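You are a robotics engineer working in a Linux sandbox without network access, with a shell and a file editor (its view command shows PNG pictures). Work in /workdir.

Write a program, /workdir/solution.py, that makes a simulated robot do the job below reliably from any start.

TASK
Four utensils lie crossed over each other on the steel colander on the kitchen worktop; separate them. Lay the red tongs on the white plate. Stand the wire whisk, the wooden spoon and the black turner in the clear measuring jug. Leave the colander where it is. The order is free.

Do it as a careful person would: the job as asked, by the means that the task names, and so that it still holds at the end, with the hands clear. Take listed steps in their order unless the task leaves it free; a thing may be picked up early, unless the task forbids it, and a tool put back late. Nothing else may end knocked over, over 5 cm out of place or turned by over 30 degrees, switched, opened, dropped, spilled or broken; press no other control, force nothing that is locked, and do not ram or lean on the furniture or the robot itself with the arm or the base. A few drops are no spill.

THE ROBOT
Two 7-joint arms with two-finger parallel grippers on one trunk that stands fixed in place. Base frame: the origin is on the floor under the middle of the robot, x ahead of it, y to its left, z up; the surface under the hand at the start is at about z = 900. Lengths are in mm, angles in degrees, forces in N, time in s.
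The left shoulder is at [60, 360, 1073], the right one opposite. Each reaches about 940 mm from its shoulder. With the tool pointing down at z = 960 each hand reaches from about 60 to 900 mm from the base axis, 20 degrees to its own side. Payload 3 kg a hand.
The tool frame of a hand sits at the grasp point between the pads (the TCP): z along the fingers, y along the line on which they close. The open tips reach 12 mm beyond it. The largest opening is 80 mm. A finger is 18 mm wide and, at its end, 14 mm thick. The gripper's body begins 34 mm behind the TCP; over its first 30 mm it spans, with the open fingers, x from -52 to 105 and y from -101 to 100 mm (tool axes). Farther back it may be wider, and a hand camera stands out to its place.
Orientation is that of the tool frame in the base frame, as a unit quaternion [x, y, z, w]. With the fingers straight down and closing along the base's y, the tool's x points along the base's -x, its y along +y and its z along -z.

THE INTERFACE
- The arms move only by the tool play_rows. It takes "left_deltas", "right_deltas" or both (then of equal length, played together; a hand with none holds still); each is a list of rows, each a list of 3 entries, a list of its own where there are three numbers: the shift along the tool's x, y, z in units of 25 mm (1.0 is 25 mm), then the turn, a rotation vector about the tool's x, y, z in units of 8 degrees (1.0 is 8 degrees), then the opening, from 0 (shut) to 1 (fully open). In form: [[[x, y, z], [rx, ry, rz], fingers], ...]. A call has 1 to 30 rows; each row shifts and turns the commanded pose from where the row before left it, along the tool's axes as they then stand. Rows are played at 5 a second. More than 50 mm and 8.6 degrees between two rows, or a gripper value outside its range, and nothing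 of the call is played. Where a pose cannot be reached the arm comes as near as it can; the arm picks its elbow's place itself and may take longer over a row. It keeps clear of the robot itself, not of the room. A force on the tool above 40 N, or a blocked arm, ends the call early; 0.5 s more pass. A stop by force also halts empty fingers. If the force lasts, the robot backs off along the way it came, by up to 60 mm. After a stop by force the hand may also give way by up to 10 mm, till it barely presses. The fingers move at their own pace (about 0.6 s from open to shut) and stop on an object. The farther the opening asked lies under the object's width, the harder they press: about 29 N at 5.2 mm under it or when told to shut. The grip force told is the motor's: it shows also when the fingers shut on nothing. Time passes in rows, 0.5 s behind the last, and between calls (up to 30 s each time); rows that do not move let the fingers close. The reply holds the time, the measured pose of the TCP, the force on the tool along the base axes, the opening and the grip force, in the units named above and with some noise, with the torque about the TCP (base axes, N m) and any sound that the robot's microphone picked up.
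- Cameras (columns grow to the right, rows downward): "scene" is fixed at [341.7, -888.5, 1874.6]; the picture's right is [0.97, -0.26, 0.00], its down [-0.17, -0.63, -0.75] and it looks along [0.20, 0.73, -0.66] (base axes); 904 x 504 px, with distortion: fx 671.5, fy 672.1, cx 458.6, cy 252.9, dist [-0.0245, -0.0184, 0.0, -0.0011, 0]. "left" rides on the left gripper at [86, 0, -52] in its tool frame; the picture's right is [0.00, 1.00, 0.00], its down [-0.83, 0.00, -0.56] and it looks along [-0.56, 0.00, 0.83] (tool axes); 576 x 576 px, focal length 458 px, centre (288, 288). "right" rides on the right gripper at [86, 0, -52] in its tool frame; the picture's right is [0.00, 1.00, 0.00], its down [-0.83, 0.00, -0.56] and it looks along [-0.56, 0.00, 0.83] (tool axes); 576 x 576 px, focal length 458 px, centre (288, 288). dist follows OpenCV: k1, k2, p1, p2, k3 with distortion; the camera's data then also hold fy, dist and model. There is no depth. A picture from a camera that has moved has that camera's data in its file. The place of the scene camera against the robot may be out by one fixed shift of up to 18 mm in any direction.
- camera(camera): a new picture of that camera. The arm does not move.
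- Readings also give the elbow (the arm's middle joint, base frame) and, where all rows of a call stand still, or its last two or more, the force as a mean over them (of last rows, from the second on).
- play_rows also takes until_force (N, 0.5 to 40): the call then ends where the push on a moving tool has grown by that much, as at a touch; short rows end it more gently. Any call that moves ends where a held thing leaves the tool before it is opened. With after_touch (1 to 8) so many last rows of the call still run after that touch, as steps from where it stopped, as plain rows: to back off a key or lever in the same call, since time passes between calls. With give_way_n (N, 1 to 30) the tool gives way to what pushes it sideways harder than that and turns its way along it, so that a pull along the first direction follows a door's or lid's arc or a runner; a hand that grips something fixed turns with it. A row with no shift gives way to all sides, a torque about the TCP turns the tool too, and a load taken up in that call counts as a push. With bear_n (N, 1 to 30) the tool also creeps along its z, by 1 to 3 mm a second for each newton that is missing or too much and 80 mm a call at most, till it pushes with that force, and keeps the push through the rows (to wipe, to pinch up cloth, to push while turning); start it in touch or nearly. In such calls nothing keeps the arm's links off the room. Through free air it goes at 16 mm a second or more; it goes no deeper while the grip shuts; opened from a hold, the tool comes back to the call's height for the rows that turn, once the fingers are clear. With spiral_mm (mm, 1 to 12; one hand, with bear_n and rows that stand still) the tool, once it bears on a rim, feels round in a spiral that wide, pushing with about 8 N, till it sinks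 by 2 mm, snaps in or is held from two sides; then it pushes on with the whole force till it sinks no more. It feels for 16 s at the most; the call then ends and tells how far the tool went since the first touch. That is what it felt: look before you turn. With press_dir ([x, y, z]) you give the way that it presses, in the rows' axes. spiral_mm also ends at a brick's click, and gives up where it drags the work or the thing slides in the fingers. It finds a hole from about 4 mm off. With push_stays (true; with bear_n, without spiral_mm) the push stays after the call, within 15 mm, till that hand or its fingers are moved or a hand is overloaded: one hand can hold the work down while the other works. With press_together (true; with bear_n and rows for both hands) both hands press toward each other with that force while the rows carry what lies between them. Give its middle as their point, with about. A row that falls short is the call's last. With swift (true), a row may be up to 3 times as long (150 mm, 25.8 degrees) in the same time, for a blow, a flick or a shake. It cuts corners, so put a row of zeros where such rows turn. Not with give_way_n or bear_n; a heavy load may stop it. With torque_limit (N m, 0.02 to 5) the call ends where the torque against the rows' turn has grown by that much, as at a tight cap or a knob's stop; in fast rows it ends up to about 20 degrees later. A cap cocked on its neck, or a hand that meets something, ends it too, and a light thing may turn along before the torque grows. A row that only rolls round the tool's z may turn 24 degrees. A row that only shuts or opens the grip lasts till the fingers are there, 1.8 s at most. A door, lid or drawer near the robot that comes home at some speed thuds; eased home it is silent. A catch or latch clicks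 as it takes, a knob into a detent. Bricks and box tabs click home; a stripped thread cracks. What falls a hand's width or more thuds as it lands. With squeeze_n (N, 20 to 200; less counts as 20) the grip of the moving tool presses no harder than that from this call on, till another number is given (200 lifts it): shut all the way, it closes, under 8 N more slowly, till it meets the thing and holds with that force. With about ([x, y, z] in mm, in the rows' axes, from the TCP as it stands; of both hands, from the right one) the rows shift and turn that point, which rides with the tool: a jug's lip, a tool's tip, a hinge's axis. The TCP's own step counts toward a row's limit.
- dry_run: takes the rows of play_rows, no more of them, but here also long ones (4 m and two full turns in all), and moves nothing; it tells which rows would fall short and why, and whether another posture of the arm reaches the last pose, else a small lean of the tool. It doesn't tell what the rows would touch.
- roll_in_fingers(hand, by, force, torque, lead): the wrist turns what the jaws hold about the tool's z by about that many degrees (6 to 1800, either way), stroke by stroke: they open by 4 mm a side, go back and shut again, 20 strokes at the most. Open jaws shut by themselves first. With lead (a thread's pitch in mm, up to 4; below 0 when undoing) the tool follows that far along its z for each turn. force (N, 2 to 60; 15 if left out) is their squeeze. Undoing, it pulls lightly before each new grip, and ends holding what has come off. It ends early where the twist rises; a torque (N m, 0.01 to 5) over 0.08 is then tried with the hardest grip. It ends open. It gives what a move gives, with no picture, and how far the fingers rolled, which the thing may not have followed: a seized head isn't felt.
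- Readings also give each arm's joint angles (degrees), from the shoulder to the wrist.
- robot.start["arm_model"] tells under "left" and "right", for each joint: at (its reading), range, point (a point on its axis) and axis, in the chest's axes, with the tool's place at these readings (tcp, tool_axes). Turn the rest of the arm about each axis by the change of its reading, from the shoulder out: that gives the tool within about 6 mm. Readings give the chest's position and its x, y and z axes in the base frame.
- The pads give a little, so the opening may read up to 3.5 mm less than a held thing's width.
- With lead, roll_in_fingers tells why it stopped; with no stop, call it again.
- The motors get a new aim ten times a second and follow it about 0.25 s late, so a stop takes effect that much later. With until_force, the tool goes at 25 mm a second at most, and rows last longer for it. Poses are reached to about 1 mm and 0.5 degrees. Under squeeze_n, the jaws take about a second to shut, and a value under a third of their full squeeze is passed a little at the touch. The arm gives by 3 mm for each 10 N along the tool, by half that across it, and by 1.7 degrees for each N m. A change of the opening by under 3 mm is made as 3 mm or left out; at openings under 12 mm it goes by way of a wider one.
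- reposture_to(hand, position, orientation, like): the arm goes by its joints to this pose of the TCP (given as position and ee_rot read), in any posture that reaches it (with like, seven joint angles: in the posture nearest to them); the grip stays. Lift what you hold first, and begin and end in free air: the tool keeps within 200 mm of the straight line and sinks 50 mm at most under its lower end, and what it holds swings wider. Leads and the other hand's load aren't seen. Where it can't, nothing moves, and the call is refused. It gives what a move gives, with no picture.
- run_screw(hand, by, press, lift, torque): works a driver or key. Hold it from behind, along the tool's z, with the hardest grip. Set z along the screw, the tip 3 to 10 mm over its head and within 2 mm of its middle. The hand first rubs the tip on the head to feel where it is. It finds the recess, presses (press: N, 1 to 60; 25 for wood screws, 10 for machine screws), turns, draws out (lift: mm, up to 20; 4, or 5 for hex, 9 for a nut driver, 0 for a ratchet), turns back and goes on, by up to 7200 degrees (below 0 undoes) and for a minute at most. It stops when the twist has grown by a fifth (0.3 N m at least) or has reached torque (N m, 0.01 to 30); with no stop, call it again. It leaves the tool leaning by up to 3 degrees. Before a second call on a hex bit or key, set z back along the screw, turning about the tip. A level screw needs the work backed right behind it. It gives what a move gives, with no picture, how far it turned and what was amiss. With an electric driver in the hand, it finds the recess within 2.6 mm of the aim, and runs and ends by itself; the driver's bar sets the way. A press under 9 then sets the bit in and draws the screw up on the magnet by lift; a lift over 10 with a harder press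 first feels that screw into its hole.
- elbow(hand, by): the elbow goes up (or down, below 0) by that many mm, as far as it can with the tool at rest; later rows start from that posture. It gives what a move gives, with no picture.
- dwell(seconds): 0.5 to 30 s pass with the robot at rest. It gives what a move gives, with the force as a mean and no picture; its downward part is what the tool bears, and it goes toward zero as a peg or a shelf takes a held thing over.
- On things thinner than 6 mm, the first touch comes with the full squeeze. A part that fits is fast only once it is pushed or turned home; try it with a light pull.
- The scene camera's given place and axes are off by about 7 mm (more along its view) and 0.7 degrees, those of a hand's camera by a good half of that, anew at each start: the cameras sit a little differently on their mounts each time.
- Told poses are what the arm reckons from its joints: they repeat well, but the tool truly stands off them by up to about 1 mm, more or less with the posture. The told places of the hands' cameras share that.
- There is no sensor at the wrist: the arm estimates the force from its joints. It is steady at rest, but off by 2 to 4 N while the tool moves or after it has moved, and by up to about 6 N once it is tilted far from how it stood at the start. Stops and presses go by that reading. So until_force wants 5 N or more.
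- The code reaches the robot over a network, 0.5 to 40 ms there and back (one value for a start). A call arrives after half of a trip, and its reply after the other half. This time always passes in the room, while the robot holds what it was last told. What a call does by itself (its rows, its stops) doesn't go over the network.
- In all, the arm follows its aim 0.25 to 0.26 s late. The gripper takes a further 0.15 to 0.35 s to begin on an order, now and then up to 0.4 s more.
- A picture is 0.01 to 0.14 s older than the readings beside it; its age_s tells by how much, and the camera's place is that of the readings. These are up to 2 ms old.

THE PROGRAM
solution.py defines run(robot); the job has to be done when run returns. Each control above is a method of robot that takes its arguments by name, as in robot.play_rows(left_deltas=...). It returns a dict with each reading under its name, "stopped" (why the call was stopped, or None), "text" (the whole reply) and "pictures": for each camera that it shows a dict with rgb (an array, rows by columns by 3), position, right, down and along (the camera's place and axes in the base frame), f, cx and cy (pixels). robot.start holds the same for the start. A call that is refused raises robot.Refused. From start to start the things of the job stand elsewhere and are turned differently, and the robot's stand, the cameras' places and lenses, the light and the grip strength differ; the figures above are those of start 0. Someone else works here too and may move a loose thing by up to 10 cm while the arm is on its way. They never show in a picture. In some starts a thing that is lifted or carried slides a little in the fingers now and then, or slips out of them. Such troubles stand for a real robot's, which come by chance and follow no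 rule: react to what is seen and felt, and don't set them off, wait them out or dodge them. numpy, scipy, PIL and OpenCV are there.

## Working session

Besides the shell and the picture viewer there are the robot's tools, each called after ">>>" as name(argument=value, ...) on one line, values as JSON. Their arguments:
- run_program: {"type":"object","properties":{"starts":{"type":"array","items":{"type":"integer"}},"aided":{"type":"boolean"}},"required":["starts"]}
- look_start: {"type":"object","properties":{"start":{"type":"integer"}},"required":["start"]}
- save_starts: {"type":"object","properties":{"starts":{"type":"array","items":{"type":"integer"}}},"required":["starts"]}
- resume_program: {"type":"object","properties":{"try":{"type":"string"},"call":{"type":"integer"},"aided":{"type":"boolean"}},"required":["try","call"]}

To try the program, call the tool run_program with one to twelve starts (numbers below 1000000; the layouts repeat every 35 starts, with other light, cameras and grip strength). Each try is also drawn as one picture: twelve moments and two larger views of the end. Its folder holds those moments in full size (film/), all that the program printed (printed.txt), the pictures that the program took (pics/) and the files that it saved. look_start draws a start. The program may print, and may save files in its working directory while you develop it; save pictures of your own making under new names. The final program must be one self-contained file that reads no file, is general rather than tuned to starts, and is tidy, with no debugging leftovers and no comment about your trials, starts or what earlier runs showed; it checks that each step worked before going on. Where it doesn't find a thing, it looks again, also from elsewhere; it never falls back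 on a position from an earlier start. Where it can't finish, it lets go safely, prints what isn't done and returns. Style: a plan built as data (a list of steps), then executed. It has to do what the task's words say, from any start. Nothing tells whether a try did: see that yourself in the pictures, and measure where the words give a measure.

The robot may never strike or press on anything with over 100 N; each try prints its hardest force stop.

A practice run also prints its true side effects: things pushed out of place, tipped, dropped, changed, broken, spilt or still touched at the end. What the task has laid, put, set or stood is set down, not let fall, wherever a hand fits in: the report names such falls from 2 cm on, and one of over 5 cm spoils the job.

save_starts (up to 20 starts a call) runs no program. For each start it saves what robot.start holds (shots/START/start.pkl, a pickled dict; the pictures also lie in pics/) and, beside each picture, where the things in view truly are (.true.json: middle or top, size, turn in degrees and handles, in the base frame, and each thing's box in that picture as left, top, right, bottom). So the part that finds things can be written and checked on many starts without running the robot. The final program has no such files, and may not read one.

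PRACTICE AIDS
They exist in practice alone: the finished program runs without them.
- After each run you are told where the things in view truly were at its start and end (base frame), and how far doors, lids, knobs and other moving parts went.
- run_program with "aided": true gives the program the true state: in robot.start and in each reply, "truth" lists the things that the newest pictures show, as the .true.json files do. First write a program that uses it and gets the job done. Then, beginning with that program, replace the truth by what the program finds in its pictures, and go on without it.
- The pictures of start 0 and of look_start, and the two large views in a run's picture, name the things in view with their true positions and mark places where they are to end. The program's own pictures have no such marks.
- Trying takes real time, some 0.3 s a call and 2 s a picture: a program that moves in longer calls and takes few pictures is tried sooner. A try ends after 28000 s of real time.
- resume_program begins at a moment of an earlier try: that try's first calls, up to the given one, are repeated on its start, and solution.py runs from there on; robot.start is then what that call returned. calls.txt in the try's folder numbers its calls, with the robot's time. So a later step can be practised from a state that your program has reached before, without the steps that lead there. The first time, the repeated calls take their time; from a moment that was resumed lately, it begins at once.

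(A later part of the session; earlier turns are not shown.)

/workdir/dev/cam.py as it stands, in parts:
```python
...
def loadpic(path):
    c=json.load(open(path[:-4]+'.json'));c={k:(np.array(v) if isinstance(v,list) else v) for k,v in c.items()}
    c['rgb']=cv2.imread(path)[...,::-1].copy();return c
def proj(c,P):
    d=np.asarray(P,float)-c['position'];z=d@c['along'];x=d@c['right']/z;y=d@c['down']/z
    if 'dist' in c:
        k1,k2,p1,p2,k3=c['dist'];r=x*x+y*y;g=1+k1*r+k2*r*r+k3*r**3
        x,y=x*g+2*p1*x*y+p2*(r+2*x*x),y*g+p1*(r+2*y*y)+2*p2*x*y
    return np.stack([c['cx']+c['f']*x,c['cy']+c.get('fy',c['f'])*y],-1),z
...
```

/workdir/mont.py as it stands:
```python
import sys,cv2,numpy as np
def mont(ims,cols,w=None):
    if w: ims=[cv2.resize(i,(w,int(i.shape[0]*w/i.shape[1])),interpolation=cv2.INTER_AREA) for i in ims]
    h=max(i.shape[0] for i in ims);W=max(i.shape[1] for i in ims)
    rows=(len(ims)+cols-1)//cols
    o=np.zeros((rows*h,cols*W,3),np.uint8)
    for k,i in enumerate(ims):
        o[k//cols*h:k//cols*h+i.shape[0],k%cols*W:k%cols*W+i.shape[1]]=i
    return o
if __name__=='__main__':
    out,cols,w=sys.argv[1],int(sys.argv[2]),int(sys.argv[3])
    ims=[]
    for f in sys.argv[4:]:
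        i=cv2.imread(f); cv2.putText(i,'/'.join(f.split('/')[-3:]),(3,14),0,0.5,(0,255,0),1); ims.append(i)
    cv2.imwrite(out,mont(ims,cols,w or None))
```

>>> run_program(starts=[14], aided=true)

```text
start 14: the program ran to its end; ended at 55 s after 51 calls; force stops 0; side effects: none; picture: runs/004_start14/film.png
truly, at the start (base frame, mm): tongs middle [685.0, -85.0, 1048.0], turned -90.0 degrees; dinner plate middle [630.0, 145.0, 912.0], turned -90.0 degrees; whisk middle [799.0, -87.0, 1044.0], turned -79.0 degrees; measuring jug middle [569.0, -271.0, 972.0], turned -168.0 degrees; wooden spoon middle [710.0, -140.0, 1032.0], turned 0.0 degrees; turner middle [711.0, -51.0, 1032.0], turned 0.0 degrees; colander middle [710.0, -90.0, 962.0], turned 0.0 degrees; microwave timer dial middle [744.0, -189.0, 1500.0], turned to 0.0 degrees (shut 0.0, open 300.0); microwave power dial middle [744.0, -189.0, 1590.0], turned to 180.0 degrees (shut 0.0, open 180.0); microwave door middle [772.0, 36.0, 1542.0], turned to 0.0 degrees (shut 0.0, open 100.0)
truly, at the end (base frame, mm): tongs middle [685.0, -85.0, 1048.0], turned -90.0 degrees; dinner plate middle [630.0, 145.0, 912.0], turned -90.0 degrees; whisk middle [799.0, -87.0, 1044.0], turned -79.0 degrees; measuring jug middle [569.0, -271.0, 972.0], turned -168.0 degrees; wooden spoon middle [710.0, -140.0, 1032.0], turned 0.0 degrees; turner middle [711.0, -51.0, 1032.0], turned 0.0 degrees; colander middle [710.0, -90.0, 962.0], turned 0.0 degrees; top kitchen drawer middle [695.0, -15.0, 774.0], slid to 0.0 (shut 0.0, open 410.0); front left hob knob middle [473.0, -385.0, 815.0], turned to 0.0 degrees (shut 0.0, open 240.0)
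truly, parts that move: microwave timer dial turns from 0 (shut) to 300 (open) degrees: 0 at the start, 0 to 0 on the way, 0 at the end; microwave power dial turns from 0 (shut) to 180 (open) degrees: 180 at the start, 180 to 180 on the way, 180 at the end; microwave door turns from 0 (shut) to 100 (open) degrees: 0 at the start, 0 to 0 on the way, 0 at the end; top kitchen drawer slides from 0 (shut) to 410 (open) mm: 0 at the start, 0 to 0 on the way, 0 at the end; front left hob knob turns from 0 (shut) to 240 (open) degrees: 0 at the start, 0 to 0 on the way, 0 at the end; back left hob knob turns from 0 (shut) to 240 (open) degrees: 0 at the start, 0 to 0 on the way, 0 at the end
  dev [  8.5 -12.6   6.5 104.3  -1.   79.3 -32.5] [ 3.2  0.1 -2.9 -0.  -0.7 -0.1  0.4] None
  dev [  12.9   -5.6    8.1  107.4   -6.2   51.5 -121.5] [ 2.4 -0.  -2.4  0.1 -0.4 -0.2  0.2] None
  dev [  15.    -2.1    8.8  108.9   -8.7   37.6 -166. ] [ 3.2  0.2 -3.  -0.1 -0.4  0.1  0.2] None
right 0 88 2 [  18.2   -1.9    5.8  108.8   -9.1   37.7 -165.8] 7.2 None
right 0 55 2 [  17.8  -14.9    1.1  146.1  -26.1  -15.8 -184.8] 10.0 None
  dev [  19.   -14.4   -0.4  141.     0.3   -3.8 -169.4] [ 2.4 -0.  -3.8 -0.2 -8.5  0.3  7.3] None
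  dev [  20.2  -13.9   -1.9  135.9   26.8    8.2 -154. ] [ 3.  -0.  -3.2  0.1 -2.7 -0.1  2.2] None
right 70 50 2 [  23.2  -13.9   -5.1  136.    24.1    8.1 -151.8] 12.8 None
  dev [  17.5   -0.3  -11.9  120.2   45.3   33.  -155.9] [ 5.4  0.1 -5.4 -0.1 -0.   0.2  0.1] None
right 90 15 2 [  13.5   13.4  -20.5  104.4   67.    58.3 -160.1] 15.5 None
no pose right [np.float64(799.0), np.float64(-90.0), 1040] 0 70
  dev [  17.4    3.2   -9.   116.9   34.8   36.4 -175.1] [ 2.7  0.  -2.6 -0.  -0.  -0.1  0.4] None
  dev [  21.3   -7.1    2.5  129.4    2.6   14.5 -190. ] [ 5.  -0.  -5.   0.1 -2.1 -0.1  1.3] None
right 0 80 2 [  26.3   -7.1   -2.5  129.5    0.5   14.4 -188.7] 18.6 None
right 0 88 2 [  17.8  -35.7   -8.   145.    -3.7   34.4 -183.1] 20.3 None
right 30 50 2 [ 10.8 -49.8   4.4 156.2 -26.   48.9 -51.9] 25.7 None
right 90 15 2 [   2.5   -5.9  -28.3  131.2   49.    66.8 -160.1] 30.5 None
  dev [  -3.2   -9.7  -14.2  135.2   53.6   59.3 -133.1] [ 2.1 -0.  -1.9 -0.1 -0.7 -0.2  0.6] None
right 60 10 2 [  -7.3  -13.5   -1.6  139.3   57.6   51.3 -105.4] 33.4 None
right 0 60 2 [-16.8 -34.9   1.2 119.1  -0.3  99.6 -15.7] 37.0 None
  dev [29.5 -0.5  2.  99.8 -9.5 87.8  7. ] [-4.2  0.2  4.2 -0.3  0.   0.3 -0.4] None
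left -10 70 4 [ 31.7  11.1  -0.6  96.9 -19.6  86.5 -15.9] 41.4 None
  dev [ 44.1 -24.7   6.2 160.7 -72.2  55.4  50. ] [-2.4 -0.1  2.3  0.   0.5 -0.8 -0.2] None
left -10 20 2 [ 41.7 -24.8   8.5 160.7 -71.7  54.6  49.8] 44.7 None
  dev [ 43.7 -14.2  -0.8 137.7 -93.4  35.8 -14.1] [-4.4  0.   4.1  0.1 -0.1 -1.   0.4] None
  dev [  44.8   -8.9   -5.4  126.3 -104.3   26.4  -46. ] [-4.1  0.2  3.7 -0.2  0.6 -0.6  0. ] None
left -30 50 2 [  40.7   -8.7   -1.7  126.1 -103.7   25.8  -46. ] 49.3 None
  dev [  42.5  -12.3    4.7  137.6 -145.1   19.9 -124. ] [-4.9 -0.   4.9 -0.2 -0.4 -0.4  1.1] None
left 0 12 2 [  37.6  -12.3    9.6  137.4 -145.5   19.5 -122.9] 52.6 None
right 70 30 2 [-13.8 -41.6  -2.  127.4  43.  119.1 -27.7] 54.5 None
```

```bash
cd /workdir; python3 mont.py v/a.png 5 400 $(ls runs/004_start14/pics/*_{right,left}.png | grep -v 000_ | sort)
```

```text
(no output)
```

View /workdir/v/a.png

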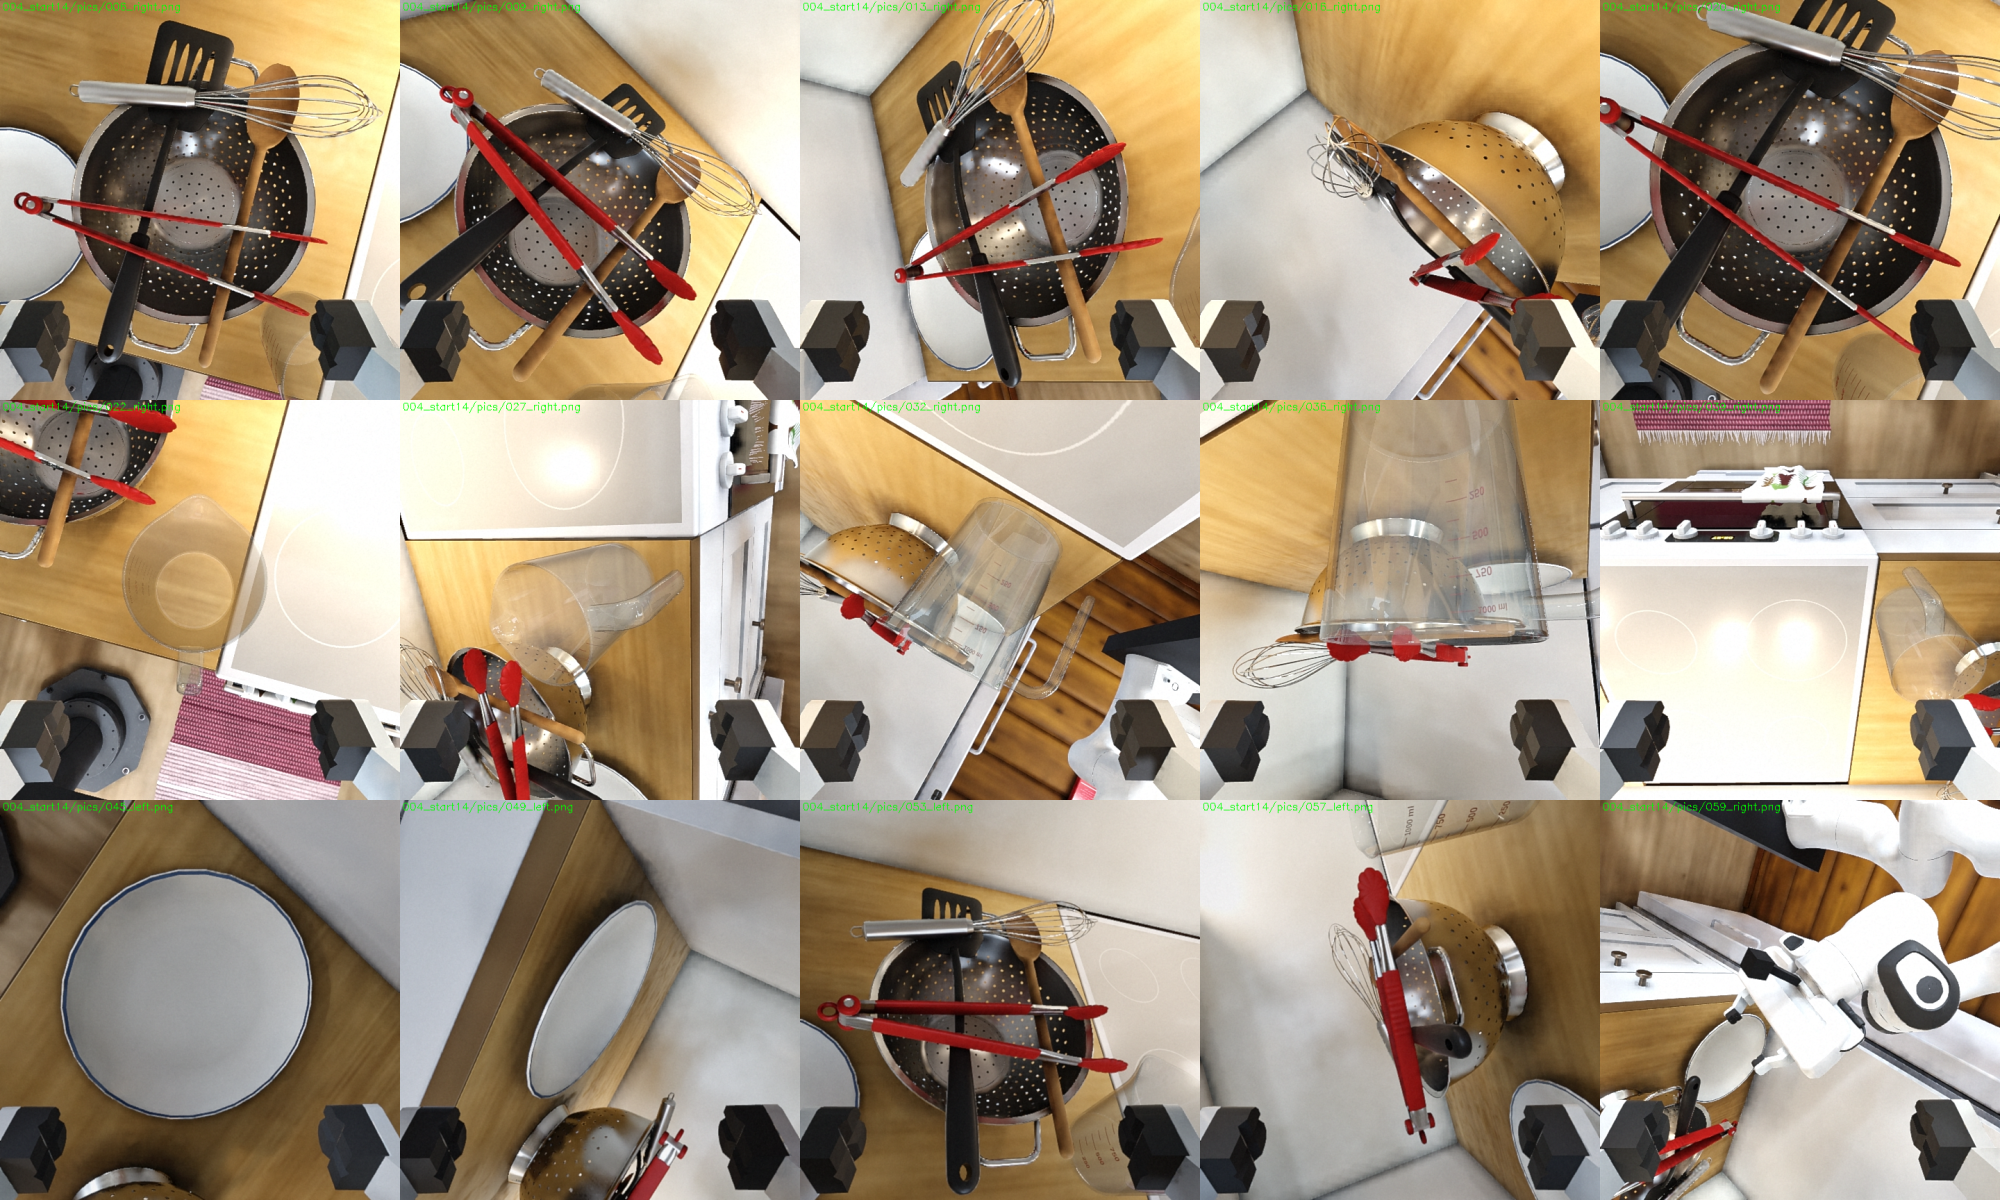

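```bash
cd /workdir; cat > t2.py <<'E'
import sys;sys.path.insert(0,'dev')
from cam import *
from mont import mont
def plane(c,o,a,b,ra,rb,res=0.5,step=20):
    A,B=np.meshgrid(np.arange(*ra,res),np.arange(rb[1],rb[0],-res))
    uv,d=proj(c,np.array(o)+A[...,None]*np.array(a)+B[...,None]*np.array(b));uv[d<1]=-9
    im=cv2.remap(c['rgb'],uv[...,0].astype('f4'),uv[...,1].astype('f4'),cv2.INTER_CUBIC)[...,::-1].copy()
    im=(255*(im/255)**0.75).astype('u1');g=im.copy()
    for x in range(-400,400,step):
        if ra[0]<=x<ra[1]: u=int((x-ra[0])/res);cv2.line(g,(u,0),(u,9999),(255,255,0),1);cv2.putText(im,str(x),(u+1,10),0,0.35,(255,0,0))
        if rb[0]<=x<rb[1]: v=int((rb[1]-x)/res);cv2.line(g,(0,v),(9999,v),(255,255,0),1);cv2.putText(im,str(x),(0,v-1),0,0.35,(255,0,0))
    return cv2.addWeighted(im,0.75,g,0.25,0)
if __name__=='__main__':
    L=lambda n:loadpic(f'runs/004_start14/pics/{n}.png')
    a=plane(L('005_right'),(710,-90,1036),(1,0,0),(0,1,0),(-185,185),(-165,165),0.4)
    b=plane(L('022_right'),(584,-268,1045),(1,0,0),(0,1,0),(-130,90),(-80,80),0.5)
    c=plane(L('032_right'),(584,-268,900),(1,0,0),(0,0,1),(-130,90),(-20,165),0.5)
    d=plane(L('016_right'),(710,-90,900),(1,0,0),(0,0,1),(-180,180),(-20,200),0.6)
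    e=plane(L('057_left'),(685,-90,900),(0,1,0),(0,0,1),(-180,180),(-20,200),0.6)
    o=np.zeros((830,1980,3),'u1')
    o[:a.shape[0],:a.shape[1]]=a;o[:b.shape[0],930:930+b.shape[1]]=b;o[400:400+c.shape[0],930:930+c.shape[1]]=c;o[:d.shape[0],1375:1375+d.shape[1]]=d;o[400:400+e.shape[0],1375:1375+e.shape[1]]=e
    cv2.imwrite('v/a.png',o)
E
python3 t2.py
```

```text
Traceback (most recent call last):
  File "/workdir/t2.py", line 15, in <module>
    a=plane(L('005_right'),(710,-90,1036),(1,0,0),(0,1,0),(-185,185),(-165,165),0.4)
            ~^^^^^^^^^^^^^
  File "/workdir/t2.py", line 14, in <lambda>
    L=lambda n:loadpic(f'runs/004_start14/pics/{n}.png')
               ~~~~~~~^^^^^^^^^^^^^^^^^^^^^^^^^^^^^^^^^^
  File "/workdir/dev/cam.py", line 3, in loadpic
    c=json.load(open(path[:-4]+'.json'));c={k:(np.array(v) if isinstance(v,list) else v) for k,v in c.items()}
                ~~~~^^^^^^^^^^^^^^^^^^^
FileNotFoundError: [Errno 2] No such file or directory: 'runs/004_start14/pics/005_right.json'
```

View /workdir/v/a.png

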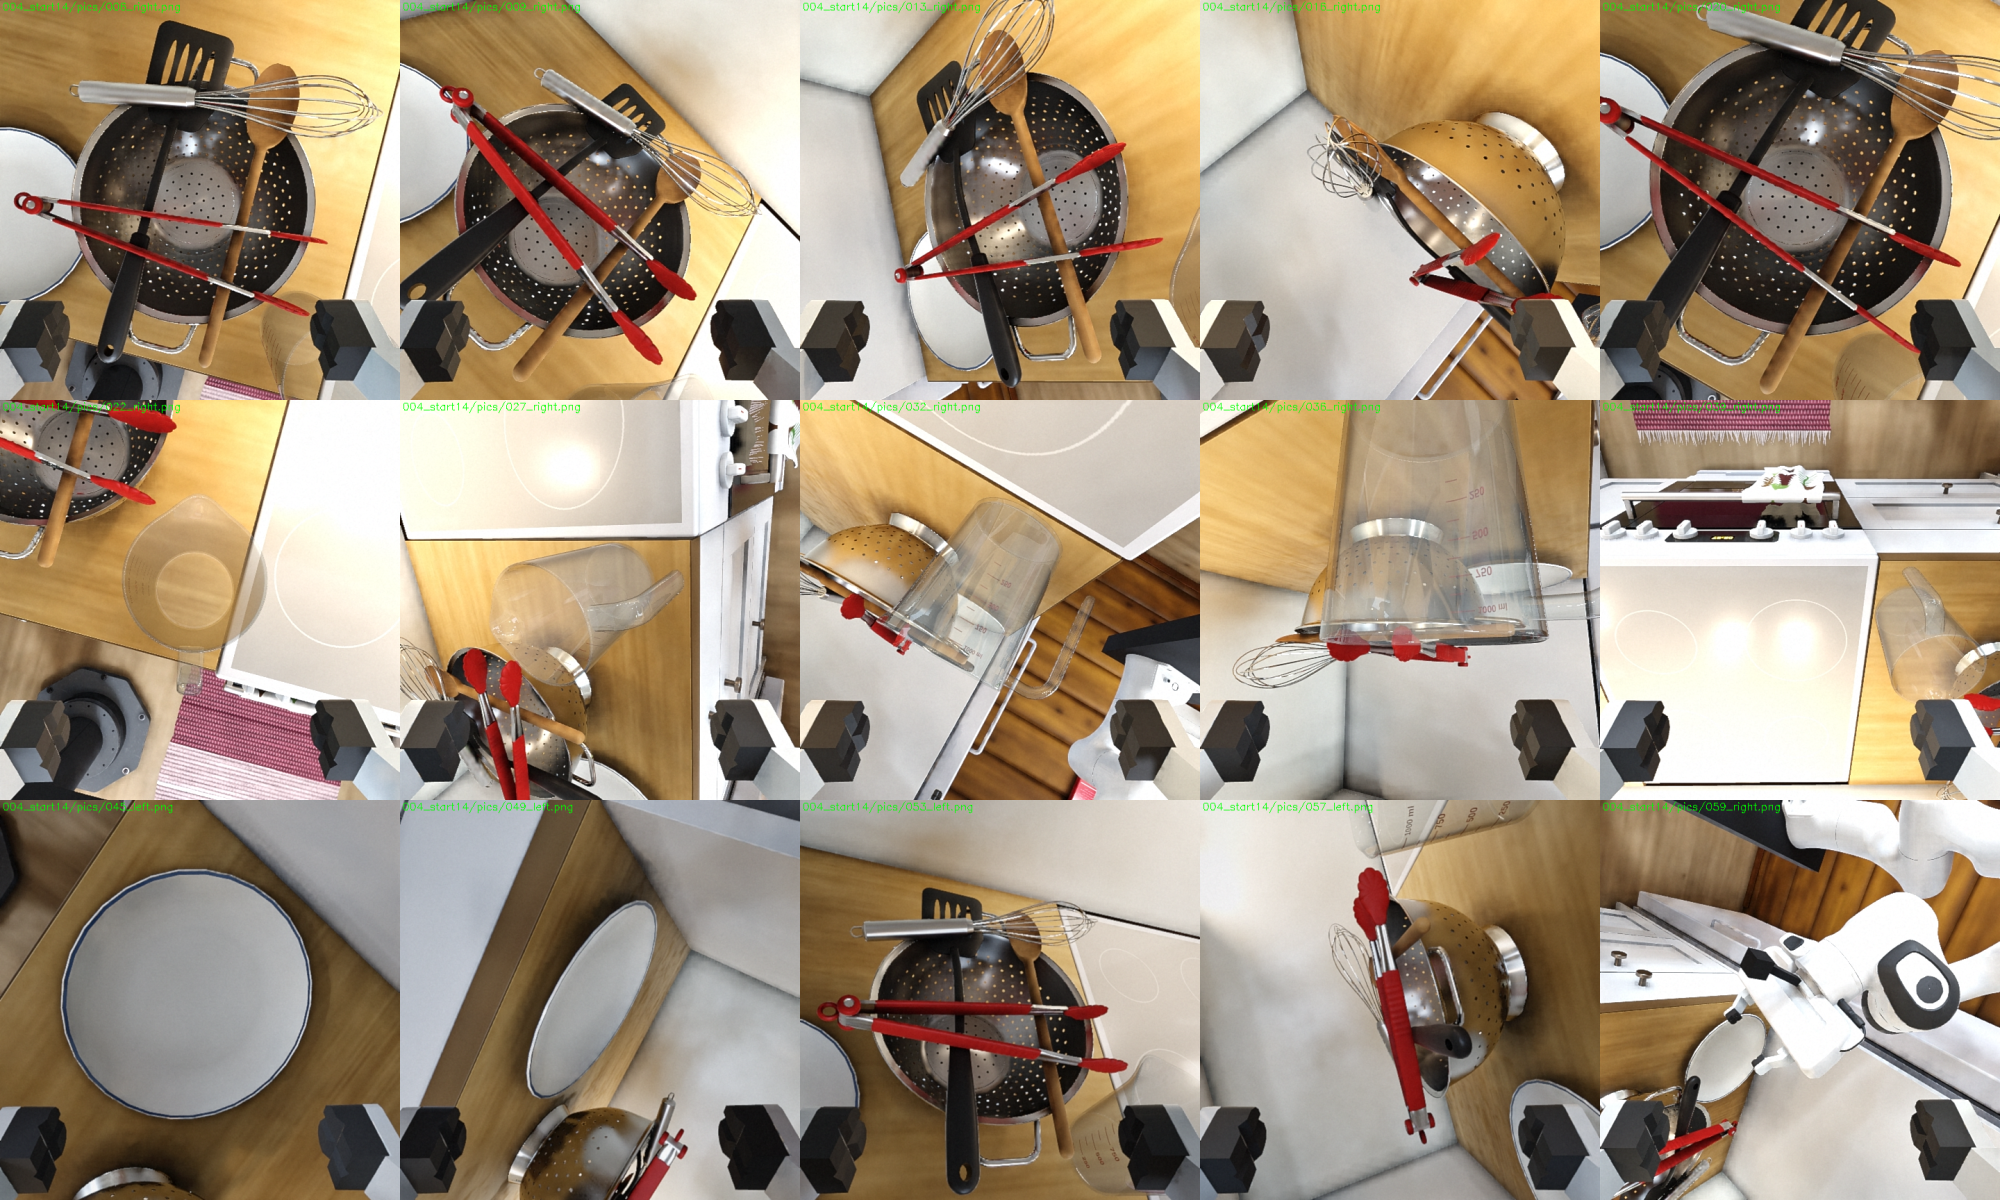

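```bash
cd /workdir; ls runs/004_start14/pics/*.png | xargs -n1 basename | tr '\n' ' '; sed -i "s/005_right/$(ls runs/004_start14/pics/*right.png | sed -n 2p | xargs basename | sed s/.png//)/" t2.py; python3 t2.py && echo ok
```

```text
000_left.png 000_right.png 000_scene.png 006_right.png 009_right.png 013_right.png 016_right.png 020_right.png 022_right.png 027_right.png 032_right.png 036_right.png 039_right.png 045_left.png 049_left.png 053_left.png 057_left.png 059_right.png 060_scene.png ok
```

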